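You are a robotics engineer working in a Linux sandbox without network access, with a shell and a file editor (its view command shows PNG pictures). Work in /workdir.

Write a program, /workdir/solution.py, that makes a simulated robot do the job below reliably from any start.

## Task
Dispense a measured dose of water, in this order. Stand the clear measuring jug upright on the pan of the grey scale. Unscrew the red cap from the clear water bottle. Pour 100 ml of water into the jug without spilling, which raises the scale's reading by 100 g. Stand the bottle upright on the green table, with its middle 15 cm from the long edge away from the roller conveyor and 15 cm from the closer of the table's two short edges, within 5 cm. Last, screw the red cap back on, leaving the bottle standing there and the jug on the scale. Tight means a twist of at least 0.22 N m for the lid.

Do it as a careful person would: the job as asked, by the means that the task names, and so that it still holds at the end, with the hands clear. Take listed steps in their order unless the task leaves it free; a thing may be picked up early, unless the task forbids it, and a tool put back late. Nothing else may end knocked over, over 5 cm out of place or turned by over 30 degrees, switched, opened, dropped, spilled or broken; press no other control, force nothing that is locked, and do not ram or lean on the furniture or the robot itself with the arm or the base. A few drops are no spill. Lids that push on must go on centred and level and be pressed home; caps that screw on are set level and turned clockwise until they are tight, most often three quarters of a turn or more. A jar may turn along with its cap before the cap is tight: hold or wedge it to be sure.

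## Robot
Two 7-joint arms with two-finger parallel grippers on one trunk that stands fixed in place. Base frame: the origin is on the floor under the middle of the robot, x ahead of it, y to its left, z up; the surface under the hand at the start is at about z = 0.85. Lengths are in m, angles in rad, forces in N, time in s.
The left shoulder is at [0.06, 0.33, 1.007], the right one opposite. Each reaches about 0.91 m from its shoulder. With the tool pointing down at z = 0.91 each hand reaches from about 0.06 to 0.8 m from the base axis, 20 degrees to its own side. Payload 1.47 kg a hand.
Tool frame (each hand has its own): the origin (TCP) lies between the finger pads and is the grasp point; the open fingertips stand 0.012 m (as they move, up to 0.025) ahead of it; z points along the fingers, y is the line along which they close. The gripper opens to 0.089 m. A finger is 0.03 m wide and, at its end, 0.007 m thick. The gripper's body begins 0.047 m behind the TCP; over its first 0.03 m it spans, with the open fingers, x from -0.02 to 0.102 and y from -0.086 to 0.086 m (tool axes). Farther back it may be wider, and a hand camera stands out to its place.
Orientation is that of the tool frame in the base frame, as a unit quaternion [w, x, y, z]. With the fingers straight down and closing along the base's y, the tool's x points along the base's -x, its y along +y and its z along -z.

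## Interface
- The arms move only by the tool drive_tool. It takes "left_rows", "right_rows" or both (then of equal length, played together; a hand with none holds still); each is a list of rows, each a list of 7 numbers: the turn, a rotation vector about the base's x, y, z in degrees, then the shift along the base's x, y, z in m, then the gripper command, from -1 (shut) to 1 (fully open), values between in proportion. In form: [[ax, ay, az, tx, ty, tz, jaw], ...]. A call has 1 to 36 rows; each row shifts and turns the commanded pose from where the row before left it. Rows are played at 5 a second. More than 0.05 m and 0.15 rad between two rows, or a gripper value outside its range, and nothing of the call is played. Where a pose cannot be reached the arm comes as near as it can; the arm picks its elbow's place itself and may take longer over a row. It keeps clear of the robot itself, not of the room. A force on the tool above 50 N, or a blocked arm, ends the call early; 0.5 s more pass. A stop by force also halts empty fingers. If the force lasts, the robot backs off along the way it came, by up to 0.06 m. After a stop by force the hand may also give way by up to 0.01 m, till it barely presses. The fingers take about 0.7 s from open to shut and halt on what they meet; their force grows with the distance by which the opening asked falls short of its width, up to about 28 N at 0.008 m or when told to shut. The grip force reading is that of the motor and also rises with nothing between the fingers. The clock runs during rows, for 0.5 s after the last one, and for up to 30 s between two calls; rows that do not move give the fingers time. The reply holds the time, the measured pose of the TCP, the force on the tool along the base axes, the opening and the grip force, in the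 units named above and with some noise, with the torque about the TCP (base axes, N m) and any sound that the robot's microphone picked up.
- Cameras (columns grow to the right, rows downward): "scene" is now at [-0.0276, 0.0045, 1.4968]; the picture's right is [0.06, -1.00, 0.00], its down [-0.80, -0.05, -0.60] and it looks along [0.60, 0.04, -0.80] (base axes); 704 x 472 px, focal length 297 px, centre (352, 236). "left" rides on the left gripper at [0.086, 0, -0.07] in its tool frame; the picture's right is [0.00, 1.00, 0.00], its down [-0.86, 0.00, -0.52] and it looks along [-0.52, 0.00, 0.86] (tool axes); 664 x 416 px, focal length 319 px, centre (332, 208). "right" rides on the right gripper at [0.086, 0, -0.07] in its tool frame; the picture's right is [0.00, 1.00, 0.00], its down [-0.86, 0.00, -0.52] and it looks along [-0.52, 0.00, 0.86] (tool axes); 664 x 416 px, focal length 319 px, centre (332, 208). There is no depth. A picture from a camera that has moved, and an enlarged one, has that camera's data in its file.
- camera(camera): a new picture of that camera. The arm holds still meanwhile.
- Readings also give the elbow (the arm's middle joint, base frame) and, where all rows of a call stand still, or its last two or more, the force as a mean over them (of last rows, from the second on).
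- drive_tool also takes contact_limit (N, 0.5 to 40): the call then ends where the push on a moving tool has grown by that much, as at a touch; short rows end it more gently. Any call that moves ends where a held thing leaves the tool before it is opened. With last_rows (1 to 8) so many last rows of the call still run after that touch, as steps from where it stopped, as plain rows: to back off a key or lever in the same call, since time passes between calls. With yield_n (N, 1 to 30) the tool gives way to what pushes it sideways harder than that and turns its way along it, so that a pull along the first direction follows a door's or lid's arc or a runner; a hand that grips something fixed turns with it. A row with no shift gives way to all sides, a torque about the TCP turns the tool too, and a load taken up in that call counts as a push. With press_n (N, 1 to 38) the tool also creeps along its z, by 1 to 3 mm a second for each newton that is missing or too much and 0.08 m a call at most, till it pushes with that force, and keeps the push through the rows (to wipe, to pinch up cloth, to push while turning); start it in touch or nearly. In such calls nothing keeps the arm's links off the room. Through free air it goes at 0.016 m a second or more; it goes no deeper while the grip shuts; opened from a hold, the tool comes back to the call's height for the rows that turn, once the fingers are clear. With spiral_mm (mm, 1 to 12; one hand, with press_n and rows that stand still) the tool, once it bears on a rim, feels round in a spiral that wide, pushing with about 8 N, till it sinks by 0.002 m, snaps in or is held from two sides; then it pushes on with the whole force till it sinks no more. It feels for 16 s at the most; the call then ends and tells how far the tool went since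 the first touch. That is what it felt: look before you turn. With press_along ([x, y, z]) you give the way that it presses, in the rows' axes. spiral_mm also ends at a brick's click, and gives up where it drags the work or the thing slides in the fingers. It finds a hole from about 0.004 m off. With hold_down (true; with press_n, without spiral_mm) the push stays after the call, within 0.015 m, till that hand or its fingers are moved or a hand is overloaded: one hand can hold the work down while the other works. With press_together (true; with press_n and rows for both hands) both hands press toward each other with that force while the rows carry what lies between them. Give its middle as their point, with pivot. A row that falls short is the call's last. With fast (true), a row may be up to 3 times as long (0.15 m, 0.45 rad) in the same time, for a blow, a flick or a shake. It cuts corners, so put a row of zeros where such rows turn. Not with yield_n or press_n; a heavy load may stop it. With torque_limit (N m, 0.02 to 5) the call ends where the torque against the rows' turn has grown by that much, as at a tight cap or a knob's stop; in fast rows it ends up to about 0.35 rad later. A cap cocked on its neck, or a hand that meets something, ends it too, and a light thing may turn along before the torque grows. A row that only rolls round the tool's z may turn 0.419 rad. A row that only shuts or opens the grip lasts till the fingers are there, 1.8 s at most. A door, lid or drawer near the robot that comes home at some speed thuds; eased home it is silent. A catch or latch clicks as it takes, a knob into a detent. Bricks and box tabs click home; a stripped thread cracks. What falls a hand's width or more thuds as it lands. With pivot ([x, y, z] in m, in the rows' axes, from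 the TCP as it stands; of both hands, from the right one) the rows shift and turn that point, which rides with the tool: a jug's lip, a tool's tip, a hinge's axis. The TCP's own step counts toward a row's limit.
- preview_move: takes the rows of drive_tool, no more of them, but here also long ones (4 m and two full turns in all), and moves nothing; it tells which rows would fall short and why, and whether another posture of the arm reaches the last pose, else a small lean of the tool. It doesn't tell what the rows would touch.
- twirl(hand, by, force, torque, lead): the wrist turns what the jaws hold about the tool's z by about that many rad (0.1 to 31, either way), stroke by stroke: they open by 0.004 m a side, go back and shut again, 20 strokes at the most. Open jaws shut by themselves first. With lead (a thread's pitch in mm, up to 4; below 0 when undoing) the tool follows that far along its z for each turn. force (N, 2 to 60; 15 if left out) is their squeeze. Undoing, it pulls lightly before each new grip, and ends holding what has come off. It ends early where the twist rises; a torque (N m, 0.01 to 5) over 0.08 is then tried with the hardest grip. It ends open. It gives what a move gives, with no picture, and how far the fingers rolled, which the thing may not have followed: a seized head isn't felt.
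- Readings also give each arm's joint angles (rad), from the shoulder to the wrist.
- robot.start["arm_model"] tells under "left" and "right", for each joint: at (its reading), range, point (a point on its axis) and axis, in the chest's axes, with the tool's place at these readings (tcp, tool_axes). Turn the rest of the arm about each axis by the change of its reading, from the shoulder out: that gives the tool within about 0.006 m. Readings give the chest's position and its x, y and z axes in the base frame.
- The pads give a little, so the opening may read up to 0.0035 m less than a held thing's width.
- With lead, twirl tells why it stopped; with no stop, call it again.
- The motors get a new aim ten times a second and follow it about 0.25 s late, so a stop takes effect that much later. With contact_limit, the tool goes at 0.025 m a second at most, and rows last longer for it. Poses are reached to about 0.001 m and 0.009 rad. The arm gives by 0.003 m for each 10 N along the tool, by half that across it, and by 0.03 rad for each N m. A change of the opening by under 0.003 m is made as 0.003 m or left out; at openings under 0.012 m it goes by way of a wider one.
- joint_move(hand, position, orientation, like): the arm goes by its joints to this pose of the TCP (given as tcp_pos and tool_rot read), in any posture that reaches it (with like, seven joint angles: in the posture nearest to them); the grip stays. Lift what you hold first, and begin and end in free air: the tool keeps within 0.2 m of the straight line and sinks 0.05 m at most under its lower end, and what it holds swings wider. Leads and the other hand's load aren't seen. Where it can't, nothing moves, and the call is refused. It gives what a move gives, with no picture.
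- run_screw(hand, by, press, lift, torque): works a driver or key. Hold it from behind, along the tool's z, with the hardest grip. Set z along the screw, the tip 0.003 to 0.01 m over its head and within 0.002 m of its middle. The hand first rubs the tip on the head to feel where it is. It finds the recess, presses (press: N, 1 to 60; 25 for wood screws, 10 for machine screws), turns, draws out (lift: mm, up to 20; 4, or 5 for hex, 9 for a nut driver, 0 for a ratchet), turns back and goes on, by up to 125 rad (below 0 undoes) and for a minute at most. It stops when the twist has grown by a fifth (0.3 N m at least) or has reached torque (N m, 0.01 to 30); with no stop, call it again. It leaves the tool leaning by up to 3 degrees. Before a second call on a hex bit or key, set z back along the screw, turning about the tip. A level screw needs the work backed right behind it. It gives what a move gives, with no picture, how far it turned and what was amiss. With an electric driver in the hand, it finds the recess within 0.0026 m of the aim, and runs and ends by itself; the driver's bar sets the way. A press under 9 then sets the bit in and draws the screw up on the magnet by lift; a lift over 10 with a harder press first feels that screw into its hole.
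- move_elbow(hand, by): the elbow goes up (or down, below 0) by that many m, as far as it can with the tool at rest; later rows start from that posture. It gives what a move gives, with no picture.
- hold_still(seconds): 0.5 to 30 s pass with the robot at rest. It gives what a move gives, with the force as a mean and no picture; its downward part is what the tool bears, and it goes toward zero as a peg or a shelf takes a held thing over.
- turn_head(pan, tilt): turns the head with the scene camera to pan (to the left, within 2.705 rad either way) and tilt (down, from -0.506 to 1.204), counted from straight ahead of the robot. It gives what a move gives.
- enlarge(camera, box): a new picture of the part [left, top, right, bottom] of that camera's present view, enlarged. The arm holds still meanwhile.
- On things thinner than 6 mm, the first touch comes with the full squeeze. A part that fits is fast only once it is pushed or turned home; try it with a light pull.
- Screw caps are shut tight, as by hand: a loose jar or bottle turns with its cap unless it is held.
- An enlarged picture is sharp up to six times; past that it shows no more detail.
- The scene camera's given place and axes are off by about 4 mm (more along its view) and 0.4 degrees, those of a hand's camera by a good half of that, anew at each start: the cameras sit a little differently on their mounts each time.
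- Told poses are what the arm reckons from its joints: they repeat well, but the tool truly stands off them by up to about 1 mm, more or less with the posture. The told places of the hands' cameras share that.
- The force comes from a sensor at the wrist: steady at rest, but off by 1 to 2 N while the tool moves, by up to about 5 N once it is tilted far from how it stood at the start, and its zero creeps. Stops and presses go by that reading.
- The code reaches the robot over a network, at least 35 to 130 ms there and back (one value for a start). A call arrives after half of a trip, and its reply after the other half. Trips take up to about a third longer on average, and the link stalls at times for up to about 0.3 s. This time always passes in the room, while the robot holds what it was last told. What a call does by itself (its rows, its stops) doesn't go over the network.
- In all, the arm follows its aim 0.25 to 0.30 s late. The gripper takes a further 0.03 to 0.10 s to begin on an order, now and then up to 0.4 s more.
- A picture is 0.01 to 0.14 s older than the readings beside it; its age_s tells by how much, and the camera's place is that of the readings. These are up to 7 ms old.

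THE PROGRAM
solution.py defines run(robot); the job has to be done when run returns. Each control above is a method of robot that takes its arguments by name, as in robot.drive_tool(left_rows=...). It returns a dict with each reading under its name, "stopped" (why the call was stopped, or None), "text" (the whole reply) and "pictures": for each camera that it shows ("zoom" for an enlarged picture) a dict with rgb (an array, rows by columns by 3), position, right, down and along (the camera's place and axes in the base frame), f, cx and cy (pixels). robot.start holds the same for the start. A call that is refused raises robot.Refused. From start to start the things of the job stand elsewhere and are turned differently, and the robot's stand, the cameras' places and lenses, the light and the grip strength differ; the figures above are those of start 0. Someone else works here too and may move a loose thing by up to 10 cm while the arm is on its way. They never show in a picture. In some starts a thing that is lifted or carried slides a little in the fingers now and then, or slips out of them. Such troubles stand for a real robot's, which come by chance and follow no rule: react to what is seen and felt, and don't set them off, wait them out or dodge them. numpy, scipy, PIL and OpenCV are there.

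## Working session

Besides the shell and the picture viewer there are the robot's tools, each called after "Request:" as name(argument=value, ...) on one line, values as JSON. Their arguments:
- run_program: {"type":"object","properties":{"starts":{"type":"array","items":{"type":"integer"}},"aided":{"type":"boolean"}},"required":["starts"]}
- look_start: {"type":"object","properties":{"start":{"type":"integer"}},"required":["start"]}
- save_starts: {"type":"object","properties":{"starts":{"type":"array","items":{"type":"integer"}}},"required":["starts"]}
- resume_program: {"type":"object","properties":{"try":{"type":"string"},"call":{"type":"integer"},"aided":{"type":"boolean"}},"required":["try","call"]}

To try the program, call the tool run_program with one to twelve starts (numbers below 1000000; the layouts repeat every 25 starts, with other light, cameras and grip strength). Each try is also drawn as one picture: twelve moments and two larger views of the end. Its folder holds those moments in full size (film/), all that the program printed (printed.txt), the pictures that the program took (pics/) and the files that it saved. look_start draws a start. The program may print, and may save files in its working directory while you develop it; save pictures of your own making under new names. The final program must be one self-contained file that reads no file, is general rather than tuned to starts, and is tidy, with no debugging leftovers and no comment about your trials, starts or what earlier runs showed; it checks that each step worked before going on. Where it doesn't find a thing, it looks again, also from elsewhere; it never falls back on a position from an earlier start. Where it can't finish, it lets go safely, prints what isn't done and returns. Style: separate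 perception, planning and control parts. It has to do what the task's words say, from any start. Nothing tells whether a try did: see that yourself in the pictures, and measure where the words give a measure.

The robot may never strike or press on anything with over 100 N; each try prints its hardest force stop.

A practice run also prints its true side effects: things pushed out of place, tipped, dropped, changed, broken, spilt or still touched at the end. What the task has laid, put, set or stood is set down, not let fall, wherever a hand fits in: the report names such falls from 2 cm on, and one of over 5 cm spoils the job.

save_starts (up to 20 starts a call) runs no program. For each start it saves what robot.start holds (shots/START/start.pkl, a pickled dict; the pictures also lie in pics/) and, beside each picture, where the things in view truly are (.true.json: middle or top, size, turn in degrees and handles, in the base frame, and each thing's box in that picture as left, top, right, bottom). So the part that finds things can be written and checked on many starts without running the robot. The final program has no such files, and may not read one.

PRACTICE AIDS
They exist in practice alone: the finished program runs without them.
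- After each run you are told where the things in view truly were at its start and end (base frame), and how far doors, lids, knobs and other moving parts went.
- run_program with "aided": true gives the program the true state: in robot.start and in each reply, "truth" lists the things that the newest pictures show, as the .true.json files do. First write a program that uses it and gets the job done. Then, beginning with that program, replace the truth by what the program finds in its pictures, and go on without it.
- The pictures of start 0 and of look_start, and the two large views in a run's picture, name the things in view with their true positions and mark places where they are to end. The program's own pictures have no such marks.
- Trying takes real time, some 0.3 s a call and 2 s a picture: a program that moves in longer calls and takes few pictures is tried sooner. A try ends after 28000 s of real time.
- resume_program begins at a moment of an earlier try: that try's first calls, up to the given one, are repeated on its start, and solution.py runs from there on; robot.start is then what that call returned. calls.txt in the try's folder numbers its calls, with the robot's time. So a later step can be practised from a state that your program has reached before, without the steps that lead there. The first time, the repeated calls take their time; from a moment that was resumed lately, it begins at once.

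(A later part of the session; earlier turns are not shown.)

```bash
cd /workdir; cat dev/parts/32_steps.py
```

```text
class Job:
    """The steps of the job.  After a setback, each can be begun again from its start."""

    ATTEMPTS = 5

    def __init__(self, robot):
        self.rig = Rig(robot)
        self.left, self.right = self.rig.hands["left"], self.rig.hands["right"]
        self.lookout = self.scene = None
        self.bottle_grip = BOTTLE_GRIP      # the left tool in the frame of the held bottle
        self.dry_reading = None             # of the scale with the empty jug
        self.pour_heading, self.tilt = 0.0, 0.0

    def attempt(self, step):
        for left_to_try in reversed(range(self.ATTEMPTS)):
            try:
                if left_to_try < self.ATTEMPTS - 1 and self.lookout:
                    self.clear_up()
                return step()
            except Setback as setback:
                if not left_to_try:
                    raise JobError(setback) from setback
                print(f"Trying again: {setback}.")

    def survey(self):
        self.left.park()
        self.right.park()
        self.lookout = Lookout(self.rig)
        self.scene = self.lookout.scene
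        self.lookout.update("scale", "bottle", "jug")

    # ---- Letting go ------------------------------------------------------------------

    def lower(self, hand, distance):
        """Bring what the hand holds straight down onto a surface about so far below it."""
        if not hand.move([hand.pose.shifted(-(distance + 0.015) * UP)], step=0.004, touch=3.0):
            raise Setback(f"the {hand.load} found nothing to stand on")

    def withdraw(self, hand):
        """Take a hand back from where it is, up and aside."""
        if hand_spheres([hand.pose], hand.width)[:, 2].min() < CRUISE_Z:
            distance = BOTTLE_STANDOFF if hand.width > 0.07 else PINCH_STANDOFF
            route = way_out(hand.arm, hand.joints, hand.pose, distance, hand.width,
                            self.scene.equipment())
            plain = exit_waypoints(hand.arm, hand.pose, distance, hand.width, 0.05)
            hand.move((route.waypoints if route else plain)[1:])
        hand.park()

    def free_hands(self):
        """Set down the jug or the bottle, and take both hands aside.  The cap stays held."""
        for hand in (self.right, self.left):
            hand.gripped = hand.load
            if hand.load == "bottle" and self.tilt > 0.0:
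                self.tip_through([0.0], 0.06)
            if hand.load in ("jug", "bottle"):
                hand.move([hand.pose.shifted(-0.06 * UP)], step=0.004, touch=3.0)
            if hand.load != "cap":
                hand.open(max(PINCH_OPENING, hand.width + 0.02))
            self.withdraw(hand)
        self.tilt = 0.0

    def clear_up(self):
        self.free_hands()
        if not self.scene.capped and not self.right.load:
            self.scene.capped = self.lookout.sees_cap_on_bottle()
        self.lookout.update("scale", "bottle", "jug")

    def put_all_down(self):
        """Leave everything standing on the table, with the hands clear."""
        self.free_hands()
        if self.right.load:
            _, before, _ = self.reach_for_cap(free_place(self.scene))
            self.right.move([before], step=0.015)
            self.lower(self.right, PINCH_STANDOFF)
            self.right.open(CAP_OPENING)
            self.withdraw(self.right)

    # ---- The jug ---------------------------------------------------------------------

    def place_jug(self):
        for _ in range(4):
            if self.scene.jug_is_on_pan:
                return
            self.carry_jug(self.pinch_jug())
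            self.lookout.update("scale", "jug")
        raise JobError("the jug doesn't stay on the middle of the pan")

    def pinch_jug(self):
        """Take the jug by its rim; gives the hand that has it."""
        scene = self.scene
        arms = {side: hand.arm for side, hand in self.rig.hands.items() if not hand.load}
        grasp = plan_jug_grasp(arms, scene)
        if grasp is None:
            raise JobError("no hand can reach the jug's rim")
        hand = self.rig.hands[grasp.side]
        above, before, _ = grasp.approach.waypoints
        hand.jump(above, grasp.approach.first_joints)
        hand.open(PINCH_OPENING)
        self.lookout.confirm("bottle")
        hand.feel_to(before, step=0.01)
        self.rig.wait(0.5)
        seen = refind_jug([hand.camera.look()], scene.jug, 0.03)
        shift = seen.pose.apply(JUG_LOAD.middle) - scene.jug.apply(JUG_LOAD.middle)
        if seen.quality < 0.3 or np.linalg.norm(shift) > 0.025:
            raise Setback("the jug has been moved")
        scene.jug = scene.jug.shifted(shift)
        pinch = scene.jug @ grasp.grip
        hand.move([backed_off(pinch, PINCH_STANDOFF)])
        hand.feel_to(pinch)
        hand.grip("jug")
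        views = [hand.camera.look(), self.rig.head.zoom(scene.jug.apply(JUG_LOAD.middle), 0.14)]
        seen = refit_pinched_jug(views, scene.jug, hand.pose.p)
        if seen.quality > 0.35:
            scene.jug = seen.pose
        return hand

    def carry_jug(self, hand):
        scene = self.scene
        grip = scene.jug.inverse() @ hand.pose
        route = jug_delivery(hand.arm, hand.joints, scene, grip)
        if route is None:
            raise Setback("the jug can't be carried as it is held")
        _, lifted, *onward = route.waypoints
        hand.lift(lifted)
        if not hand.carry(onward):
            scene.jug = hand.pose @ grip.inverse()
            if scene.distance_to_scale(scene.jug.p) > JUG_FOOT_RADIUS - 0.005:
                raise Setback("the jug has slipped or met something")
            # It would topple if it were let go on the scale's edge.
            hand.move([pose.shifted(0.03 * UP) for pose in (hand.pose, onward[-1])], step=0.008)
        jug = hand.pose @ grip.inverse()
        scene.jug = standing(jug.p, scene.level_at(jug.p), jug.yaw)
        self.lookout.confirm("scale")
        self.lower(hand, jug.p[2] - scene.jug.p[2])
        hand.open(PINCH_OPENING)
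        self.withdraw(hand)

    # ---- Holding the bottle ----------------------------------------------------------

    def see_neck(self, camera, foot, reach=0.02):
        view = camera.zoom(foot + CAP_SEAT * UP, reach + 0.025)
        found = find_bottle(view, square_around(foot, reach + 0.02), self.scene.capped)
        if found is None:
            raise Setback("the bottle's neck isn't under the hand")
        return found

    def sight_neck(self):
        """Find the bottle's axis exactly, from two opposite views whose errors cancel."""
        right, foot = self.right, self.scene.bottle.p
        if flat_distance(right.pose.p, foot) > 0.03:
            above = over_neck(foot, -np.pi / 2, 0.11)
            right.jump(above, right.arm.posture(above))
        first = np.sign(right.pose.R[1, 0]) * np.pi / 2
        seen = []
        for headings in ([first], [0.0, -first]):
            right.move([over_neck(foot, heading, SIGHTING_HEIGHT) for heading in headings])
            self.rig.wait(0.5)
            seen.append(self.see_neck(right.camera, foot))
        if flat_distance(*seen) > 0.025:
            raise Setback("the bottle has been moved")
        right.camera.correct((seen[1] - seen[0]) / 2)
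        self.scene.bottle = standing(np.mean(seen, axis=0), TABLE_Z, self.scene.bottle.yaw)

    def hold_bottle(self):
        """Take the standing bottle in the left hand, while the right one watches its neck."""
        scene, left, right = self.scene, self.left, self.right
        if left.load:
            return
        self.lookout.update("bottle")
        route = plan_bottle_grasp(left.arm, scene)
        if route is None:
            raise JobError("the left hand can't reach round the bottle")
        ready, above, before, grasp = route.waypoints
        left.jump(ready, route.first_joints)
        left.open()
        left.move([above])
        self.lookout.confirm("bottle")
        left.feel_to(before, step=0.01)
        self.lookout.confirm("bottle")
        scene.bottle = grasp @ BOTTLE_GRIP.inverse()
        self.grip_bottle(distances=(0.06, 0.03, 0.0))

    def grip_bottle(self, distances):
        """Bring the open left hand up to the bottle by stages, and shut it."""
        scene, left = self.scene, self.left
        self.sight_neck()
        for distance in distances:
            left.feel_to(backed_off(scene.bottle @ BOTTLE_GRIP, distance))
            neck = self.see_neck(self.right.camera, scene.bottle.p)
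            if flat_distance(neck, scene.bottle.p) > 0.004:
                raise Setback("the bottle has been moved")
        left.grip("bottle")
        self.sight_neck()
        self.bottle_grip = scene.bottle.inverse() @ left.pose

    def carry_bottle(self, route):
        """Take the held bottle along a route; gives the grams of water in it."""
        _, lifted, *onward = route.waypoints
        water = self.left.lift(lifted) / 0.00981 - BOTTLE_MASS_G
        arrived = self.left.carry(onward)
        bottle = self.left.pose @ self.bottle_grip.inverse()
        self.scene.bottle = standing(bottle.p, TABLE_Z, bottle.yaw)
        if not arrived:
            raise Setback("the bottle has slipped or met something")
        return water

    def open_bottle(self):
        if not self.scene.capped:
            return
        self.hold_bottle()
        right, foot = self.right, self.scene.bottle.p
        right.open(CAP_OPENING)
        right.settle_at(over_neck(foot, 0.0, 0.03))
        right.feel_to(over_neck(foot, 0.0, 0.0))
        if not any("come off" in right.twirl(by=-12.0, force=40.0, lead=-3.0) for _ in range(3)):
            raise Setback("the cap doesn't come off")
        right.grip("cap")
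        self.scene.capped = False
        right.move([right.pose.shifted(0.04 * UP)], step=0.006)
        right.move([right.pose.shifted(0.06 * UP)])
        right.unwind()

    # ---- Pouring ---------------------------------------------------------------------

    def read_scale(self):
        scale = self.scene.scale
        return read_display(self.right.camera.zoom(scale.apply(DISPLAY_CENTRE), 0.055), scale)

    def steady_grams(self):
        """The reading once it has come to rest; None if the display can't be read."""
        last = None
        for _ in range(6):
            self.rig.wait(1.0)
            grams = self.read_scale()
            if grams is not None and grams == last:
                break
            last = grams
        return last

    def watch_scale(self):
        """Bring the right hand's camera to where it reads the display; gives the reading."""
        camera = self.right.camera
        for pose, joints in reading_poses(self.right.arm, self.scene, camera.mounted.position):
            self.right.jump(pose, joints)
            self.scene.scale = self.lookout.see_scale(camera) or self.scene.scale
            grams = self.steady_grams()
            if grams is not None:
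                return grams
        raise Setback("the scale's display can't be read")

    def confirm_jug(self):
        jug = self.lookout.see_jug_near(self.right.camera, self.scene.jug, 0.025)
        if jug is None or flat_distance(jug.p, self.scene.pan) > 0.04:
            raise Setback("the jug isn't on the pan")
        return jug

    def pour(self):
        self.place_jug()
        self.open_bottle()
        self.hold_bottle()
        scene, left = self.scene, self.left
        grams = self.watch_scale()
        scene.jug = self.confirm_jug()
        if self.dry_reading is None:
            self.dry_reading = grams
        plan = plan_pour(left.arm, left.joints, scene, self.bottle_grip, scene.bottle)
        if plan is None:
            raise Setback("the left hand can't tip the bottle over the jug")
        self.pour_heading, route = plan
        water = self.carry_bottle(route)
        if flat_distance(self.confirm_jug().p, scene.jug.p) > 0.01:
            raise Setback("the jug has been moved")
        doser = Doser(water, self.dry_reading + DOSE_G - grams)
        while not doser.is_done:
            if doser.tilt >= MAX_TILT:
                raise JobError("no more water comes")
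            self.pour_a_dash(doser)
            grams = self.steady_grams() or self.watch_scale()
            doser.note(self.dry_reading + DOSE_G - grams)
        self.tip_through([0.0], 0.06)
        print(f"Poured {grams - self.dry_reading} g.")

    def tip_through(self, tilts, turn_step):
        """Tip the bottle to each tilt in turn; one that is repeated is held for a row."""
        path = []
        for start, end in zip([self.tilt] + tilts, tilts):
            path += tilting_path(self.scene.jug, self.pour_heading, self.bottle_grip, start, end)
        try:
            self.left.move(path, step=0.015, turn_step=turn_step)
        except Setback:
            self.tilt = (self.left.pose @ self.bottle_grip.inverse()).tilt
            raise
        self.tilt = tilts[-1]

    def check_lip(self):
        """Make up for any slide of the tipped bottle in the fingers."""
        bottle = self.left.pose @ self.bottle_grip.inverse()
        for camera in (self.right.camera, self.rig.head):
            slide = bottle_slide(camera.zoom(bottle.apply((CAP_SEAT - 0.02) * UP), 0.07), bottle)
            if slide is not None:
                break
        if slide is None or np.linalg.norm(slide) < 0.01:
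            return
        self.bottle_grip = self.bottle_grip.shifted(-slide)
        if self.bottle_grip.gap(BOTTLE_GRIP)[0] > 0.03:
            raise Setback("the bottle has slid too far in the fingers")
        self.tip_through([self.tilt], 0.03)

    def pour_a_dash(self, doser):
        resting = doser.tilt - doser.PAUSE
        if self.tilt < resting - doser.PAUSE:
            self.tip_through([resting - doser.PAUSE], 0.06)
        self.check_lip()
        held = [doser.tilt] * round(doser.seconds * ROWS_PER_SECOND)
        self.tip_through([doser.tilt] + held + [resting], 0.03)

    # ---- Closing the bottle ----------------------------------------------------------

    def stand_bottle(self):
        self.hold_bottle()
        scene, left = self.scene, self.left
        route = plan_bottle_return(left.arm, left.joints, scene, self.bottle_grip,
                                   left.pose @ self.bottle_grip.inverse())
        if route is None:
            raise JobError("the left hand can't take the bottle to its place")
        self.carry_bottle(route)
        self.lower(left, BOTTLE_LIFT)
        left.open()
        self.grip_bottle(distances=(0.0,))
        if not scene.bottle_is_in_place:
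            raise Setback("the bottle isn't in its place")

    def reach_for_cap(self, cap):
        """Bring the right hand high over a place on the table; gives the waypoints down to it."""
        route = plan_cap_grasp(self.right.arm, self.scene, cap)
        if route is None:
            raise JobError("the right hand can't reach the cap's place on the table")
        self.right.jump(route.waypoints[0], route.first_joints)
        return route.waypoints

    def fetch_cap(self):
        """Pick the cap up from the table."""
        right = self.right
        self.free_hands()
        cap = self.lookout.search("cap", self.lookout.see_loose_cap)
        _, before, grasp = self.reach_for_cap(cap)
        right.open(CAP_OPENING)
        right.feel_to(before, step=0.01)
        self.rig.wait(0.5)
        foot = find_loose_cap(right.camera.zoom(cap.p, 0.06), square_around(cap.p, 0.035))
        if foot is None:
            raise Setback("the cap has been moved")
        right.move([before.shifted(foot - cap.p)])
        right.feel_to(grasp.shifted(foot - cap.p))
        right.grip("cap")
        self.withdraw(right)

    def sight_held_cap(self, heading):
        """The right tool in the frame of its cap, as two cameras set right on the neck see it."""
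        right, foot = self.right, self.scene.bottle.p
        right.move([over_neck(foot, angle, SIGHTING_HEIGHT) for angle in (0.0, heading)])
        self.rig.wait(0.5)
        views = []
        for camera in (right.camera, self.rig.head):
            view = camera.zoom(foot + (CAP_SEAT + 0.05) * UP, 0.06)
            seen = find_bottle(view, square_around(foot, 0.04), capped=False)
            if seen is not None:
                views.append(view.moved(Pose(foot - seen, np.eye(3))))
        cap = find_held_cap(views, right.pose @ CAP_GRIP.inverse()) if len(views) == 2 else None
        return cap and cap.inverse() @ right.pose

    def set_cap_on_neck(self, heading):
        """Bring the cap down over the neck, and let go once it rests on the thread."""
        right, foot = self.right, self.scene.bottle.p
        seen = self.sight_held_cap(heading)
        grip = seen or CAP_GRIP
        if grip.gap(CAP_GRIP)[0] > 0.023:
            self.put_all_down()
            raise Setback("the cap has slid too far into the hand")

        def is_on_rim():
            return (right.pose @ grip.inverse()).p[2] - foot[2] - CAP_SEAT > CAP_REST + 0.005

        right.settle_at(over_neck(foot, heading, 0.03, grip))
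        if not right.move([over_neck(foot, heading, -0.02, grip)], step=0.002, touch=3.0):
            raise Setback("the cap finds no neck")
        if is_on_rim() or not seen:
            right.feel_in()
        if is_on_rim():
            raise Setback("the cap doesn't go over the neck")
        right.open(CAP_OPENING)
        self.scene.capped = True

    def cap_is_seated(self):
        foot = self.scene.bottle.p
        rises = (cap_rise(camera.zoom(foot + CAP_SEAT * UP, 0.05), foot)
                 for camera in (self.rig.head, self.right.camera))
        return any(rise is not None and rise < 0.002 for rise in rises)

    def close_bottle(self):
        if not self.scene.capped and not self.right.load:
            self.fetch_cap()
        self.hold_bottle()
        right, foot = self.right, self.scene.bottle.p
        heading = heading_of(foot - self.rig.head.mounted.position)
        if right.load:
            self.set_cap_on_neck(heading)
        right.open(CAP_OPENING)
        right.settle_at(over_neck(foot, heading, CAP_REST))
        if not any("rose to the torque" in right.twirl(by=12.0, force=30.0, lead=3.0,
                                                       torque=CAP_TORQUE) for _ in range(2)):
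            raise Setback("the cap doesn't get tight")
        right.open(CAP_OPENING)
        right.move([right.pose.shifted(0.05 * UP)])
        self.rig.wait(0.5)
        if not self.cap_is_seated():
            self.open_bottle()
            raise Setback("the cap had got tight before it was down")

    def finish(self):
        self.withdraw(self.right)
        self.left.open()
        self.withdraw(self.left)
        self.lookout.update("scale", "bottle", "jug")
        self.place_jug()
        if not self.scene.bottle_is_in_place:
            self.stand_bottle()
            raise Setback("the bottle had left its place")


def run(robot):
    job = Job(robot)
    steps = [("find the things", job.survey),
             ("stand the jug on the scale", job.place_jug),
             ("unscrew the cap", job.open_bottle),
             ("pour the water", job.pour),
             ("stand the bottle in its place", job.stand_bottle),
             ("screw the cap on", job.close_bottle),
             ("clear the hands", job.finish)]
    for done, (_, step) in enumerate(steps):
        try:
            job.attempt(step)
        except JobError as error:
            print(f"Stopped: {error}. Not done: {'; '.join(name for name, _ in steps[done:])}.")
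            break
    else:
        print("All steps are done.")
        return
    try:
        if job.scene:
            job.put_all_down()
    except (Setback, JobError) as error:
        print(f"The hands could not be cleared: {error}.")
```

```bash
cd /workdir; cat dev/parts/21_doser.py dev/parts/30_rig.py dev/parts/31_lookout.py
```

```text
class Doser:
    """Chooses the tilt and the length of each dash of water from the scale's readings.

    Only a reading at rest can be trusted, so the water comes in dashes, and each is too
    short to give more than what is missing.
    """

    TILTS = np.radians(np.arange(50.0, 106.0, 2.0))
    KEPT = water_kept(TILTS)
    PAUSE = np.radians(3.0)     # tipping back by this much stops the flow

    def __init__(self, water, missing):
        self.missing = missing
        # The wrist weighs only roughly, so begin well short of where water should come.
        self.kept = water + 110.0

    @property
    def is_done(self):
        return self.missing <= 1

    @property
    def tilt(self):
        return float(np.interp(-self.kept, -self.KEPT, self.TILTS))

    @property
    def seconds(self):
        return float(np.clip(self.missing / 8.0, 0.4, 3.0))

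    def note(self, missing):
        """Take in what is missing after a dash, and tip further if the flow was weak."""
        flow, self.missing = (self.missing - missing) / self.seconds, missing
        if flow < np.clip(missing / 8.0, 1.5, 6.0):
            self.kept -= np.clip(0.35 * missing, 6.0, 35.0)

# ======================================================================================
# Control
# ======================================================================================

HEAD_TILT = 0.85
ROWS_PER_SECOND = 5


class Camera:
    """One of the robot's cameras; carrier gives the pose of the tool that it rides on."""

    def __init__(self, rig, name, carrier=lambda: standing((0.0, 0.0), 0.0)):
        self.rig, self.name, self.carrier = rig, name, carrier
        self.correction = np.zeros(3)       # of its told place, in the carrier's frame
        picture = rig.readings["pictures"][name]
        self.gains = white_balance(View(picture))
        self.remember(picture)

    def view_of(self, picture):
        view = View(picture, self.gains)
        view.position += self.carrier().R @ self.correction
        return view

    def remember(self, picture):
        view = self.view_of(picture)
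        self.mounted = view.moved(self.carrier().inverse())
        return view

    def correct(self, error):
        """Allow for things having been seen off their true places by this much."""
        self.correction -= self.carrier().R.T @ error

    def look(self):
        return self.remember(self.rig.call("camera", camera=self.name)["pictures"][self.name])

    def zoom(self, centre, reach):
        """An enlarged view of all that lies within reach of a point, as far as it is in view."""
        view = self.mounted.moved(self.carrier())
        pixels = reach * view.f / max(float(view.depth(centre)), reach)
        low = np.clip(view.project(centre) - pixels, 0, view.size)
        high = np.clip(view.project(centre) + pixels + 1, 0, view.size)
        if (high - low).min() < 16:
            return self.look()
        reply = self.rig.call("enlarge", camera=self.name, box=[int(v) for v in (*low, *high)])
        return self.view_of(reply["pictures"]["zoom"])


class Hand:
    """An arm with its gripper and camera."""

    WIDTHS = {"jug": (0.002, 0.016), "bottle": (0.066, 0.08), "cap": (0.03, 0.039)}

    def __init__(self, rig, side):
        self.rig, self.side = rig, side
        chest = Pose(np.array(rig.readings["chest position"], float),
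                     np.array(rig.readings["chest axes"], float).T)
        self.arm = ArmModel(rig.readings["arm_model"][side], chest)
        self.camera = Camera(rig, side, lambda: self.pose)
        self.jaw = 1.0
        self.gripped = None     # the thing that the fingers were last shut on
        self.aim = None         # the commanded pose, where it is known
        self.empty_force = np.zeros(3)      # on the tool before it last gripped

    def reading(self, name):
        return np.array(self.rig.readings[f"{self.side}_{name}"], float)

    @property
    def pose(self):
        rotation = Rotation.from_quat(np.roll(self.reading("tool_rot"), -1))
        return Pose(self.reading("tcp_pos"), rotation.as_matrix())

    @property
    def joints(self):
        return self.reading("joint angles")

    @property
    def width(self):
        return float(self.reading("grip_width"))

    @property
    def load(self):
        """The gripped thing, as long as the opening shows that it is still there."""
        low, high = self.WIDTHS.get(self.gripped, (0.0, 0.0))
        return self.gripped if low < self.width < high else None

    def check_load(self):
        if self.gripped != self.load:
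            lost, self.gripped = self.gripped, None
            raise Setback(f"the {self.side} hand doesn't hold the {lost}")

    def resting_force(self, seconds=0.5):
        self.rig.wait(seconds)
        return self.reading("mean force")

    def drive(self, rows, **options):
        rows = [[float(value) for value in (*row, self.jaw)] for row in rows]
        return self.rig.call("drive_tool", **{f"{self.side}_rows": rows}, **options)["stopped"]

    def move(self, waypoints, step=0.03, turn_step=0.14, touch=None):
        """Go straight through the waypoints.  With touch, in N, stop at a contact and say so."""
        poses, self.aim = [self.aim or self.pose], None
        poses += in_steps(poses + list(waypoints), step, turn_step)
        rows = [np.r_[np.degrees(rotation_vector(b.R @ a.R.T)), b.p - a.p]
                for a, b in zip(poses, poses[1:])]
        options = {"contact_limit": touch} if touch else {}
        for first in range(0, len(rows), 36):
            stopped = self.drive(rows[first:first + 36], **options)
            self.check_load()
            if stopped and touch and "as much as was asked" in stopped:
                return True
            if stopped:
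                raise Setback(f"the {self.side} hand was {stopped}")
        distance, angle = self.pose.gap(poses[-1])
        if distance > 0.008 or angle > 0.08:
            raise Setback(f"the {self.side} hand fell short of its aim")
        self.aim = poses[-1]
        return False

    def lift(self, pose):
        """Raise the gripped thing to a pose; gives its weight."""
        self.move([pose], step=0.008)
        weight = float((self.empty_force - self.resting_force(1.0))[2])
        if weight < 0.8:
            raise Setback(f"the {self.load} doesn't hang on the {self.side} hand")
        return weight

    def carry(self, waypoints):
        """Take a lifted thing through the waypoints; False where it slips or meets something.

        Fingers that let a thing slip may catch it again, so the opening alone doesn't tell.
        """
        force = self.resting_force()
        for pose in waypoints:
            drift = 3.0 * self.pose.gap(pose)[1]        # of the reading, as the tool turns
            if self.move([pose], step=0.012, turn_step=0.08, touch=3.0):
                return False
            before, force = force, self.resting_force()
            if np.linalg.norm(force - before) > 1.1 + drift:
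                return False
        return True

    def feel_to(self, pose, step=0.005):
        """Go slowly to a pose that should be free to reach."""
        if self.move([pose], step=step, touch=4.0):
            raise Setback(f"the {self.side} hand met something")

    def feel_in(self):
        """Press lightly and feel round until what is held sinks onto its counterpart."""
        self.aim = None
        self.drive(np.zeros((5, 6)), press_n=6.0, spiral_mm=4.0)
        self.check_load()

    def settle_at(self, pose):
        """Go to a pose, and take out the error that is left once the arm is at rest."""
        self.move([pose])
        for _ in range(2):
            self.rig.wait(0.5)
            distance, angle = self.pose.gap(pose)
            if distance < 0.0004 and angle < 0.006:
                return
            self.aim = None
            self.move([pose])

    def jump(self, pose, joints):
        """Go by the joints to a pose in free air."""
        quaternion, self.aim = np.roll(Rotation.from_matrix(pose.R).as_quat(), 1), None
        stopped = self.rig.call("joint_move", hand=self.side, position=pose.p.tolist(),
                                orientation=quaternion.tolist(), like=joints.tolist())["stopped"]
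        if stopped:
            raise Setback(f"the {self.side} arm was {stopped}")
        self.rig.wait(0.5)
        self.check_load()

    def open(self, opening=FULL_OPENING):
        self.jaw, self.gripped = 2.0 * min(opening / FULL_OPENING, 1.0) - 1.0, None
        self.drive(np.zeros((3, 6)))

    def grip(self, thing):
        self.empty_force = self.resting_force(1.0)
        self.jaw, self.gripped = -1.0, thing
        self.drive(np.zeros((4, 6)))
        self.check_load()

    def twirl(self, **options):
        self.aim, self.gripped = None, None
        stopped = self.rig.call("twirl", hand=self.side, **options)["stopped"] or ""
        self.jaw = -1.0 if "still held" in stopped else 2.0 * self.width / FULL_OPENING - 1.0
        return stopped

    def unwind(self):
        """Roll the tool until the wrist's last joint is near the middle of its range."""
        pose, roll = self.pose, -self.joints[6]
        self.move([pose.turned(pose.R[:, 2], share * roll, pose.p) for share in (0.5, 1.0)])

    def park(self):
        """Go from the cruising height to the side, out of the head's view."""
        side = self.arm.side
        pose = Pose(np.array([0.28, 0.46 * side, 1.27]), tool_rotation(side * np.pi / 2, np.pi / 2))
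        if self.pose.gap(pose)[0] > 0.01:
            self.jump(pose, self.arm.posture(pose))


class Rig:
    """The robot, with its latest readings."""

    def __init__(self, robot):
        self.robot, self.readings = robot, dict(robot.start)
        self.head = Camera(self, "scene")
        self.hands = {side: Hand(self, side) for side in ("left", "right")}
        self.head_pan = None

    def call(self, control, **arguments):
        try:
            reply = getattr(self.robot, control)(**arguments)
        except self.robot.Refused as refusal:
            raise Setback(f"{control} was refused: {refusal}") from refusal
        self.readings.update(reply)
        return reply

    def wait(self, seconds):
        self.call("hold_still", seconds=seconds)

    def turn_head(self, pan):
        if pan != self.head_pan:
            self.call("turn_head", pan=pan, tilt=HEAD_TILT)
            self.head_pan = pan
            self.head.look()


class Lookout:
    """Keeps the scene up to date, looking again and from elsewhere where need be."""

    SURE_JUG, SURE_SCALE = 0.5, 0.42       # the least match of an outline that is believed

    def __init__(self, rig):
        self.rig = rig
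        self.scene = Scene(self.search("table", lambda camera: find_table(camera.look())))

    def search(self, name, see):
        """What see makes of the head's view; failing that, of other views."""
        for pan in (0.0, 0.3, -0.3):
            self.rig.turn_head(pan)
            found = see(self.rig.head)
            if found is not None:
                return found
        for hand in self.rig.hands.values():
            if hand.load is None and hand.pose.p[2] > CRUISE_Z:
                side = hand.arm.side
                pose = Pose(np.array([0.36, 0.1 * side, 1.35]), tool_rotation(-0.4 * side, 0.7))
                hand.jump(pose, hand.arm.posture(pose))
                found = see(hand.camera)
                hand.park()
                if found is not None:
                    return found
        raise JobError(f"the {name} is nowhere to be seen")

    def see_scale(self, camera):
        if self.scene.scale:
            near = self.scene.scale.p
            found = find_scale([camera.zoom(near, 0.14)], square_around(near, 0.02))
            if found.quality > self.SURE_SCALE:
                return found.pose
        near = find_scale([camera.look()], self.scene.work_area).pose.p
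        found = find_scale([camera.zoom(near, 0.14)], square_around(near, 0.02))
        return found.pose if found.quality > self.SURE_SCALE else None

    def see_jug_near(self, camera, jug, reach):
        view = camera.zoom(jug.apply(JUG_HEIGHT / 2 * UP), 0.11 + reach)
        found = refind_jug([view], jug, reach)
        z = self.scene.level_at(found.pose.p)
        if found.pose.tilt < 0.5 and abs(z - found.pose.p[2]) > 0.005:
            found = find_upright_jug([view], square_around(found.pose.p, 0.03), z)
        return found.pose if found.quality > self.SURE_JUG else None

    def see_jug(self, camera):
        found = self.scene.jug and self.see_jug_near(camera, self.scene.jug, 0.03)
        if found:
            return found
        (front, back), (right, left) = self.scene.work_area
        for y in (left - 0.24, right + 0.2):
            centre = np.array([(front + back) / 2, y, TABLE_Z + 0.05])
            views, area = [camera.zoom(centre, 0.25)], ((front, back), (y - 0.24, y + 0.24))
            guesses = [find_upright_jug(views, area, TABLE_Z), find_lying_jug(views, area)]
            best = max(guesses, key=lambda guess: guess.quality)
            found = self.see_jug_near(camera, best.pose, 0.03)
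            if found:
                return found
        return None

    def see_bottle(self, camera):
        scene = self.scene
        if scene.bottle:
            view = camera.zoom(scene.bottle.p + CAP_SEAT * UP, 0.14)
            foot = find_bottle(view, square_around(scene.bottle.p, 0.14), scene.capped)
            if foot is not None:
                return standing(foot, TABLE_Z)
        foot = find_bottle(camera.look(), scene.work_area, scene.capped)
        return None if foot is None else standing(foot, TABLE_Z)

    def sees_cap_on_bottle(self):
        foot = self.scene.bottle.p
        view = self.rig.head.zoom(foot + CAP_SEAT * UP, 0.06)
        return find_bottle(view, square_around(foot, 0.04), capped=True) is not None

    def see_loose_cap(self, camera):
        (front, back), (right, left) = area = self.scene.work_area
        for y in (right + 0.2, left - 0.24):
            foot = find_loose_cap(camera.zoom(np.array([(front + back) / 2, y, TABLE_Z]), 0.3), area)
            if foot is not None:
                return standing(foot, TABLE_Z)
        return None

    def update(self, *names):
        for name in names:
            setattr(self.scene, name, self.search(name, getattr(self, f"see_{name}")))

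    def confirm(self, name):
        """Raise a setback if the head sees a thing away from where it was."""
        seen = getattr(self, f"see_{name}")(self.rig.head)
        if seen and flat_distance(seen.p, getattr(self.scene, name).p) > 0.02:
            setattr(self.scene, name, seen)
            raise Setback(f"the {name} has been moved")
```

```bash
cd /workdir; cat dev/parts/10_perception.py dev/parts/11_red.py
```

```text
# ======================================================================================
# Perception
# ======================================================================================

TABLE_COLOUR = np.array([118.0, 134.0, 125.0])      # what white balance makes of it


class View:
    """A picture with its camera, white-balanced by the given channel gains."""

    def __init__(self, picture, gains=(1.0, 1.0, 1.0)):
        self.rgb = np.asarray(picture["rgb"], np.float32) * np.float32(gains)
        self.position = np.array(picture["position"], float)
        self.axes = np.array([picture["right"], picture["down"], picture["along"]], float)
        self.f = float(picture["f"])
        self.centre = np.array([picture["cx"], picture["cy"]], float) - 0.5
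        self.size = np.array(self.rgb.shape[1::-1])
        self._edge_fields = {}

    def moved(self, motion):
        """The same camera after a rigid motion, to tell where things will appear."""
        view = copy.copy(self)
        view.position, view.axes = motion.apply(self.position), self.axes @ motion.R.T
        return view

    def depth(self, points):
        return (np.asarray(points) - self.position) @ self.axes[2]

    def project(self, points):
        local = (np.asarray(points) - self.position) @ self.axes.T
        return self.centre + self.f * local[..., :2] / np.maximum(local[..., 2:], 1e-3)

    def shows(self, points, margin=0):
        pixels = self.project(points)
        return np.all((pixels >= margin) & (pixels < self.size - margin), axis=-1)

    def ray(self, pixel):
        """The direction through a pixel, scaled to unit depth."""
        return self.axes[2] + ((np.asarray(pixel) - self.centre) / self.f) @ self.axes[:2]

    def on_level(self, pixel, z):
        ray = self.ray(pixel)
        return self.position + ray * (z - self.position[2]) / ray[..., 2:]

    def sample(self, image, points):
        """The image's values at a two-dimensional array of points; zero outside."""
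        return cv2.remap(image, self.project(points).astype(np.float32), None,
                         cv2.INTER_LINEAR)

    def edge_field(self, spread):
        """Edge directions as doubled-angle vectors, alike for faint and strong edges."""
        if spread not in self._edge_fields:
            grey = cv2.GaussianBlur(np.sqrt(self.rgb.mean(axis=2) + 20.0), (0, 0), 0.8)
            gx, gy = cv2.Sobel(grey, -1, 1, 0), cv2.Sobel(grey, -1, 0, 1)
            tensor = np.dstack([gy * gy - gx * gx, -2 * gx * gy, gx * gx + gy * gy])
            tensor = cv2.GaussianBlur(tensor, (0, 0), 1.0)
            grain = np.percentile(tensor[..., 2], 30) + 1e-4
            field = tensor[..., :2] / (tensor[..., 2:] + 8.0 * grain)
            self._edge_fields[spread] = cv2.GaussianBlur(field, (0, 0), spread)
        return self._edge_fields[spread]


def level_grid(x_range, y_range, step, z):
    x, y = np.meshgrid(np.arange(*x_range, step), np.arange(*y_range, step), indexing="ij")
    return np.dstack([x, y, np.full_like(x, z)])


def white_balance(view):
    """Channel gains that give the table in front of the robot its known colour."""
    grid = level_grid((0.35, 0.65), (-0.3, 0.4), 0.01, TABLE_Z)
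    colours = view.sample(view.rgb, grid)[view.shows(grid, 2)]
    if len(colours) < 100:
        return np.ones(3)
    gains = TABLE_COLOUR / np.maximum(np.median(colours, axis=0), 1.0)
    return gains / gains.mean()


def climb(score, start, steps, halvings=4):
    """Pattern search for a maximum; score takes one row of parameters per candidate."""
    best, steps = np.array(start, float), np.array(steps, float)
    moves = np.array(list(itertools.product((0, -1, 1), repeat=len(best))))
    moves = moves[np.abs(moves).sum(axis=1) <= 3]
    for _ in range(60):
        values = score(best + moves * steps)
        choice = int(np.argmax(values))
        best += moves[choice] * steps
        if choice == 0:
            steps, halvings = steps / 2, halvings - 1
            if halvings < 0:
                break
    return best, float(values[choice])


# ---- The table -----------------------------------------------------------------------

def find_table(view):
    """The frame at the table's near right corner: x into the table, y along its front."""
    grid = level_grid((0.1, 0.75), (-0.8, 0.6), 0.003, TABLE_Z)
    colours = cv2.GaussianBlur(view.sample(view.rgb, grid), (0, 0), 1.0)
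    green = (2 * colours[..., 1] - colours[..., 0] - colours[..., 2]) / (colours.sum(2) + 1)
    mask = ((green > 0.02) & (green < 0.15) & (colours[..., 1] > 50)).astype(np.uint8)
    mask = cv2.morphologyEx(mask, cv2.MORPH_OPEN, np.ones((7, 7), np.uint8))
    count, labels, stats, _ = cv2.connectedComponentsWithStats(mask)
    if count < 2 or stats[1:, cv2.CC_STAT_AREA].max() < 0.15 / 0.003 ** 2:
        return None
    top = labels == 1 + np.argmax(stats[1:, cv2.CC_STAT_AREA])
    soft = cv2.GaussianBlur(top.astype(np.float32), (0, 0), 2.0)
    front = np.c_[np.zeros(60), np.linspace(0.01, 0.7, 60)]
    end = np.c_[np.linspace(0.01, 0.38, 40), np.zeros(40)]
    inward = np.r_[np.tile([0.006, 0.0], (60, 1)), np.tile([0.0, 0.006], (40, 1))]

    def contrast(corners):
        cos, sin = np.cos(corners[:, 2:]), np.sin(corners[:, 2:])
        total = 0.0
        for side in (1, -1):
            x, y = (np.r_[front, end] + side * inward).T
            cells = np.dstack([corners[:, 1:2] + sin * x + cos * y - grid[0, 0, 1],
                               corners[:, 0:1] + cos * x - sin * y - grid[0, 0, 0]]) / 0.003
            total = total + side * cv2.remap(soft, np.float32(cells), None, cv2.INTER_LINEAR)
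        return total.mean(axis=1)

    guess = np.percentile(grid[top][:, :2], 0.5, axis=0)
    corner, quality = climb(contrast, [*guess, 0.0], [0.008, 0.008, 0.02])
    # The front face is green too, so the border seen there is that face's lower edge.
    corner[0] += TABLE_THICKNESS * (corner[0] - view.position[0]) / (view.position[2] - TABLE_Z)
    return standing(corner, TABLE_Z, corner[2]) if quality > 0.35 else None


# ---- Outlines: the jug and the scale -------------------------------------------------

def curve(points, closed=False):
    """Points of a curve with its tangents."""
    points = np.asarray(points, float)
    if closed:
        return points, unit(np.roll(points, -1, axis=0) - np.roll(points, 1, axis=0))
    return points, unit(np.gradient(points, axis=0))


def circle(radius, z, count, centre=(0.0, 0.0)):
    angles = np.linspace(0.0, 2 * np.pi, count, endpoint=False)
    return np.c_[centre[0] + radius * np.cos(angles), centre[1] + radius * np.sin(angles),
                 np.full(count, z)]


def rounded_rectangle(centre, size, corner, count):
    half = np.array(size[:2]) / 2 - corner
    arc = np.linspace(0.0, np.pi / 2, 8)
    path = np.concatenate([
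        half * signs + corner * np.c_[np.cos(arc + k * np.pi / 2), np.sin(arc + k * np.pi / 2)]
        for k, signs in enumerate([(1, 1), (-1, 1), (-1, -1), (1, -1), (1, 1)])])[:33]
    length = np.r_[0.0, np.cumsum(np.linalg.norm(np.diff(path, axis=0), axis=1))]
    at = np.linspace(0.0, length[-1], count, endpoint=False)
    return centre + np.c_[np.interp(at, length, path[:, 0]), np.interp(at, length, path[:, 1]),
                          np.zeros(count)]


class Outline:
    """Fixed curves of a thing, in its own frame."""

    def __init__(self, curves):
        self.points = np.concatenate([points for points, _ in curves])
        self.tangents = np.concatenate([tangents for _, tangents in curves])

    def seen_from(self, cameras):
        """Points and tangents for each camera place; a zero tangent means no edge."""
        shape = (len(cameras),) + self.points.shape
        return np.broadcast_to(self.points, shape), np.broadcast_to(self.tangents, shape)


class JugOutline(Outline):
    """Rim, floor and flanks of the jug; in detail also the spout and the handle."""

    HANDLE = np.array([(0.064, 0.131), (0.072, 0.131), (0.080, 0.130), (0.088, 0.127),
                       (0.094, 0.120)] + [(HANDLE_REACH, z) for z in
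                                          np.linspace(0.111, 0.042, 11)])
    HANDLE_WIDTH, HANDLE_THICKNESS = 0.022, 0.009

    def __init__(self, detailed):
        count = 72 if detailed else 24
        radius = JUG_RIM_RADIUS
        if detailed:
            off_spout = np.linspace(-np.pi, np.pi, count, endpoint=False)
            radius = radius + 0.0135 * np.exp(-(np.abs(off_spout) / 0.33) ** 1.6)
        super().__init__([curve(circle(radius, JUG_HEIGHT, count), closed=True),
                          curve(circle(0.0455, 0.006, count * 2 // 3), closed=True)])
        self.flank_heights = np.linspace(0.012, 0.13, count // 4)
        self.handle = curve(np.insert(self.HANDLE, 1, 0.0, axis=1)) if detailed else None

    def seen_from(self, cameras):
        parts = [super().seen_from(cameras)] + [self._flank(cameras, side) for side in (1, -1)]
        if self.handle:
            parts += [self._handle_edge(cameras, side) for side in (1, -1)]
        return tuple(np.concatenate(arrays, axis=1) for arrays in zip(*parts))

    def _flank(self, cameras, side):
        ratio = ((JUG_FOOT_RADIUS + JUG_FLARE * cameras[:, 2])
                 / np.hypot(cameras[:, 0], cameras[:, 1]))
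        angle = np.arctan2(cameras[:, 1], cameras[:, 0]) + side * np.arccos(np.clip(ratio, -1, 1))
        outward = np.c_[np.cos(angle), np.sin(angle), np.zeros_like(angle)][:, None]
        slope = UP + JUG_FLARE * outward
        points = JUG_FOOT_RADIUS * outward + self.flank_heights[:, None] * slope
        return points, np.broadcast_to(slope * (np.abs(ratio) < 1)[:, None, None], points.shape)

    def _handle_edge(self, cameras, side):
        middle, along = self.handle
        wide = np.array([0.0, self.HANDLE_WIDTH / 2, 0.0])
        thick = np.cross(along, [0.0, self.HANDLE_THICKNESS / 2, 0.0])
        across = np.cross(along, cameras[:, None] - middle)
        a, b = (across @ wide)[..., None], (across * thick).sum(axis=2, keepdims=True)
        points = middle + side * (a * wide + b * thick) / (np.hypot(a, b) + 1e-12)
        return points, np.broadcast_to(along, points.shape)


def scale_outline(count):
    top = np.array([0.0, 0.0, SCALE_SIZE[2]])
    return Outline([curve(points, closed=True) for points in (
        rounded_rectangle(top, SCALE_SIZE, 0.022, count),
        rounded_rectangle(np.array(DISPLAY_CENTRE), DISPLAY_SIZE, 0.001, count // 3),
        circle(BUTTON_RADIUS, BUTTON_CENTRE[2], count // 8, BUTTON_CENTRE))])


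JUG_ROUGH, JUG_DETAILED = JugOutline(False), JugOutline(True)
SCALE_ROUGH, SCALE_DETAILED = scale_outline(40), scale_outline(120)


def outline_match(views, outline, places, rotations, slack):
    """How well the edges in the views follow an outline, from -1 to 1, for many poses.

    slack is the misplacement, in m, that the match should still respond to.
    """
    total = np.zeros(len(places))
    for view in views:
        distance = max(float(view.depth(places.mean(axis=0))), 0.15)
        field = view.edge_field(max(0.5, round(2 * slack * view.f / distance) / 2))
        for first in range(0, len(places), 2000):
            part = slice(first, first + 2000)
            offset, rotation = places[part] - view.position, rotations[part]
            points, tangents = outline.seen_from(-np.einsum("ni,nij->nj", offset, rotation))
            to_camera = np.float32(rotation.transpose(0, 2, 1) @ view.axes.T)
            points = np.float32(points) @ to_camera + np.float32(offset @ view.axes.T)[:, None]
            tangents = np.float32(tangents) @ to_camera
            flat = points[..., :2] / np.maximum(points[..., 2:], 1e-3)
            du, dv = np.moveaxis(tangents[..., :2] - flat * tangents[..., 2:], 2, 0)
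            seen = cv2.remap(field, flat * np.float32(view.f) + np.float32(view.centre), None,
                             cv2.INTER_LINEAR)
            agreement = seen[..., 0] * (du * du - dv * dv) + seen[..., 1] * 2 * du * dv
            total[part] += (agreement / (du * du + dv * dv + 1e-6)).mean(axis=1)
    return total / len(views)


def rest_poses(rest, rows):
    """Poses of a thing that rests as given, shifted and turned by rows of x, y, yaw."""
    rotations = Rotation.from_rotvec(rows[:, 2:3] * UP).as_matrix()
    return rotations @ rest.p + rows * [1.0, 1.0, 0.0], rotations @ rest.R


def fit_resting(views, outline, rest, start, slacks):
    """Refine x, y and yaw with ever less slack; gives them and their match."""
    for slack in slacks:
        start, quality = climb(
            lambda rows: outline_match(views, outline, *rest_poses(rest, rows), slack),
            start, [slack, slack, slack / 0.06], halvings=2)
    return start, quality


def rough_places(views, outline, rest, area, step, yaws, count):
    """The best few distinct rows of x, y, yaw for an outline within a rectangle."""
    rows = np.stack(np.meshgrid(np.arange(*area[0], step), np.arange(*area[1], step), yaws),
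                    axis=-1).reshape(-1, 3)
    values = outline_match(views, outline, *rest_poses(rest, rows), step / 2)
    chosen = []
    for _ in range(count):
        row = rows[np.argmax(values)]
        chosen.append(row)
        values[(np.hypot(*(rows - row)[:, :2].T) < 2.5 * step)
               & (np.abs(wrap(rows[:, 2] - row[2])) < 0.4)] = -1.0
    return chosen


@dataclass
class Sighting:
    pose: Pose
    quality: float


def best_sighting(views, outline, starts):
    """Fit an outline from each pair of a resting pose and x, y, yaw; keep the best."""
    fits = [(rest, *fit_resting(views, outline, rest, row, (0.003,))) for rest, row in starts]
    fits = [(rest, *fit_resting(views, outline, rest, row, (0.0015, 0.0007)))
            for rest, row, _ in sorted(fits, key=lambda fit: -fit[2])[:3]]
    rest, row, quality = max(fits, key=lambda fit: fit[2])
    return Sighting(standing(row, 0.0, row[2]) @ rest, quality)


def square_around(place, half):
    return (place[0] - half, place[0] + half), (place[1] - half, place[1] + half)


def find_scale(views, area):
    rest = standing((0.0, 0.0), TABLE_Z)
    yaws = np.radians(np.arange(0, 360, 7.5))
    rows = rough_places(views, SCALE_ROUGH, rest, area, 0.008, yaws, 8)
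    return best_sighting(views, SCALE_DETAILED, [(rest, row) for row in rows])


def find_upright_jug(views, area, z):
    rest = standing((0.0, 0.0), z)
    yaws = np.radians(np.arange(0, 360, 6.0))
    starts = []
    for row in rough_places(views, JUG_ROUGH, rest, area, 0.004, [0.0], 5):
        row, _ = fit_resting(views, JUG_ROUGH, rest, row, (0.002,))
        rows = np.c_[np.tile(row[:2], (len(yaws), 1)), yaws]
        values = outline_match(views, JUG_DETAILED, *rest_poses(rest, rows), 0.0015)
        starts.append((rest, rows[np.argmax(values)]))
    return best_sighting(views, JUG_DETAILED, starts)


def lying_rest(side):
    """The jug on its flank with its mouth towards +x, rolled onto the handle at one side."""
    flank = turn((0.0, 1.0, 0.0), np.pi / 2 - np.arctan(JUG_FLARE))
    return Pose(np.array([-JUG_HEIGHT / 2, 0.0, TABLE_Z + JUG_FOOT_RADIUS]),
                flank @ turn(UP, side * np.radians(63.0)))


def find_lying_jug(views, area):
    yaws = np.radians(np.arange(0, 360, 7.5))
    rows = rough_places(views, JUG_ROUGH, lying_rest(1), area, 0.008, yaws, 8)
    return best_sighting(views, JUG_DETAILED,
                         [(lying_rest(side), row) for row in rows for side in (1, -1)])


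def refind_jug(views, jug, reach):
    """The jug within reach of where it was, resting as it did."""
    area = square_around(jug.apply(JUG_HEIGHT / 2 * UP), reach)
    if jug.tilt < 0.5:
        return find_upright_jug(views, area, jug.p[2])
    return find_lying_jug(views, area)


def refit_pinched_jug(views, jug, pinch):
    """The jug after the closing fingers may have swung it round the pinch."""
    rest = jug.shifted(-pinch * [1.0, 1.0, 0.0])
    starts = [(rest, np.r_[pinch[:2], swing]) for swing in np.radians([-12, -6, 0, 6, 12])]
    return best_sighting(views, JUG_DETAILED, starts)

# ---- Red parts: the cap, and the band that it leaves on the neck ---------------------

def turned_shape(profile):
    """Points all over a shape of revolution, from its pairs of height and radius."""
    return np.concatenate([circle(radius, z, 72) for z, radius in profile])


CAP_SHAPE = turned_shape(CAP_PROFILE)
BAND_SHAPE = turned_shape(BAND_PROFILE)
CAPPED_SHAPE = np.r_[CAP_SHAPE + CAP_SEAT * UP, BAND_SHAPE]
COMPASS = circle(1.0, 0.0, 48)[:, :2]


def red_patches(view):
    """The pixels of each connected red patch, without the dim glow that it casts."""
    r, g, b = cv2.GaussianBlur(view.rgb, (0, 0), 0.7).transpose(2, 0, 1)
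    excess = r - np.maximum(g, b) - np.abs(g - b)
    mask = (excess > 0.17 * (r + 25.0)).astype(np.uint8)
    count, labels, stats, _ = cv2.connectedComponentsWithStats(mask)
    patches = []
    for label in range(1, count):
        left, top, width, height, area = stats[label]
        if area >= 8:
            rows, columns = np.nonzero(labels[top:top + height, left:left + width] == label)
            strength = excess[rows + top, columns + left]
            pixels = np.c_[columns + left, rows + top].astype(float)
            patches.append(pixels[strength > 0.5 * np.median(strength)])
    return patches


def pixels_near(view, patches, point, reach):
    """All patches whose middle lies within reach, in m, of a point's place in the view."""
    limit = reach * view.f / max(float(view.depth(point)), 0.02)
    near = [patch for patch in patches
            if np.linalg.norm(patch.mean(axis=0) - view.project(point)) < limit]
    return np.concatenate(near + [np.zeros((0, 2))])


def lower_side(view, point, least):
    """The directions in a picture that have at least that share of the way down at a point."""
    downward = unit(view.project(point - 0.01 * UP) - view.project(point))
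    return COMPASS[COMPASS @ downward > least]


def border_misfit(view, pixels, centre, directions=COMPASS):
    """A function of a convex shape's points: how much further than a patch they reach.

    It gives a value for each direction, in units of what a good fit may leave.
    """
    metres = float(view.depth(centre)) / view.f
    reach = (pixels @ directions.T).max(axis=0) + 0.3
    weight = metres / (0.0005 + 0.6 * metres)
    return lambda points: weight * ((view.project(points) @ directions.T).max(axis=0) - reach)


def robust_fit(misfit, start):
    """The values that leave the least misfit; None unless most of it is under one."""
    start = least_squares(misfit, start, x_scale="jac", max_nfev=20).x
    result = least_squares(misfit, start, loss="cauchy", f_scale=0.5, x_scale="jac", max_nfev=40)
    return result.x if np.percentile(np.abs(result.fun), 70) < 1.0 else None


def fit_on_level(view, pixels, shape, z, directions=COMPASS):
    """The origin of a shape that stands at height z; None if the patch isn't that shape."""
    middle = shape.mean(axis=0)
    guess = view.on_level(pixels.mean(axis=0), z + middle[2])
    misfit = border_misfit(view, pixels, guess, directions)
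    found = robust_fit(lambda place: misfit(shape - middle + place), guess)
    if found is None:
        return None
    on_level = view.on_level(view.project(found), z + middle[2])
    size_ratio = view.depth(found) / view.depth(on_level)
    return on_level - middle if abs(size_ratio - 1.0) < 0.15 else None


def inside(area, place):
    return area[0][0] < place[0] < area[0][1] and area[1][0] < place[1] < area[1][1]


def find_bottle(view, area, capped):
    """The bottle's foot, found by its cap or by the band on its open neck; None if unseen."""
    shape = CAPPED_SHAPE if capped else BAND_SHAPE
    level = TABLE_Z + shape[:, 2].mean()
    patches = []
    for patch in sorted(red_patches(view), key=len, reverse=True):
        middle = view.on_level(patch.mean(axis=0), level)
        depth = float(view.depth(middle))
        is_thin = len(patch) < (0.022 * view.f / depth) ** 2
        if depth > 0.04 and (capped or is_thin):
            patches.append((patch, middle))
    for _, middle in [(patch, middle) for patch, middle in patches if inside(area, middle)][:12]:
        pixels = pixels_near(view, [patch for patch, _ in patches], middle, 0.026)
        unhidden = COMPASS if capped else lower_side(view, middle, -0.15)
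        foot = fit_on_level(view, pixels, shape, TABLE_Z, unhidden) if len(pixels) > 20 else None
        if foot is not None:
            return foot
    return None


def bottle_slide(view, bottle):
    """How far a tipped bottle's band lies off its expected place, in the bottle's frame.

    Between the pads it can't have moved along its y.  None if the band isn't seen.
    """
    band = bottle.apply(BAND_SHAPE.mean(axis=0))
    along = unit(view.project(band + 0.01 * bottle.R[:, 2]) - view.project(band))
    for patch in sorted(red_patches(view), key=len, reverse=True):
        across = patch @ [along[1], -along[0]]
        ends = patch[[np.argmin(across), np.argmax(across)]]
        width = np.ptp(across) * view.depth(band) / view.f
        ways = np.c_[bottle.R[:, 0], bottle.R[:, 2], -view.ray(ends.mean(axis=0))]
        x, z, _ = np.linalg.solve(ways, view.position - band)
        if abs(width - 2 * CAP_RADIUS) < 0.007 and np.hypot(x, z) < 0.07:
            return np.array([x, 0.0, z])
    return None


def find_loose_cap(view, area):
    """The foot of a cap that stands on the table; None if there is none."""
    for patch in sorted(red_patches(view), key=len, reverse=True):
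        if len(patch) > 20 and inside(area, view.on_level(patch.mean(axis=0), TABLE_Z)):
            foot = fit_on_level(view, patch, CAP_SHAPE, TABLE_Z)
            if foot is not None:
                return foot
    return None


def find_held_cap(views, expected):
    """The pose of a cap that has slid in the fingers, by its lower edge; None if unseen.

    The views have to look at it from different sides.
    """
    points = expected.apply(CAP_SHAPE)
    middle = points.mean(axis=0)
    misfits = []
    for view in views:
        near = [patch for patch in red_patches(view)
                if len(pixels_near(view, [patch], middle, 0.03))]
        if not near:
            return None
        misfits.append(border_misfit(view, max(near, key=len), middle,
                                     lower_side(view, middle, 0.6)))
    slide = robust_fit(lambda shift: np.concatenate([each(points + shift) for each in misfits]),
                       np.zeros(3))
    return None if slide is None else expected.shifted(slide)


def cap_rise(view, foot):
    """How far the cap on a bottle stands over its shut height; None if it isn't there, level."""
    middle = foot + CAPPED_SHAPE.mean(axis=0)
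    pixels = pixels_near(view, red_patches(view), middle, 0.035)
    if len(pixels) < 20:
        return None
    misfit = border_misfit(view, pixels, middle)

    def shape(values):
        x, y, rise = values
        return foot + [x, y, 0.0] + np.r_[CAP_SHAPE + (CAP_SEAT + rise) * UP, BAND_SHAPE]

    values = robust_fit(lambda values: misfit(shape(values)), np.zeros(3))
    return None if values is None else float(values[2])
```

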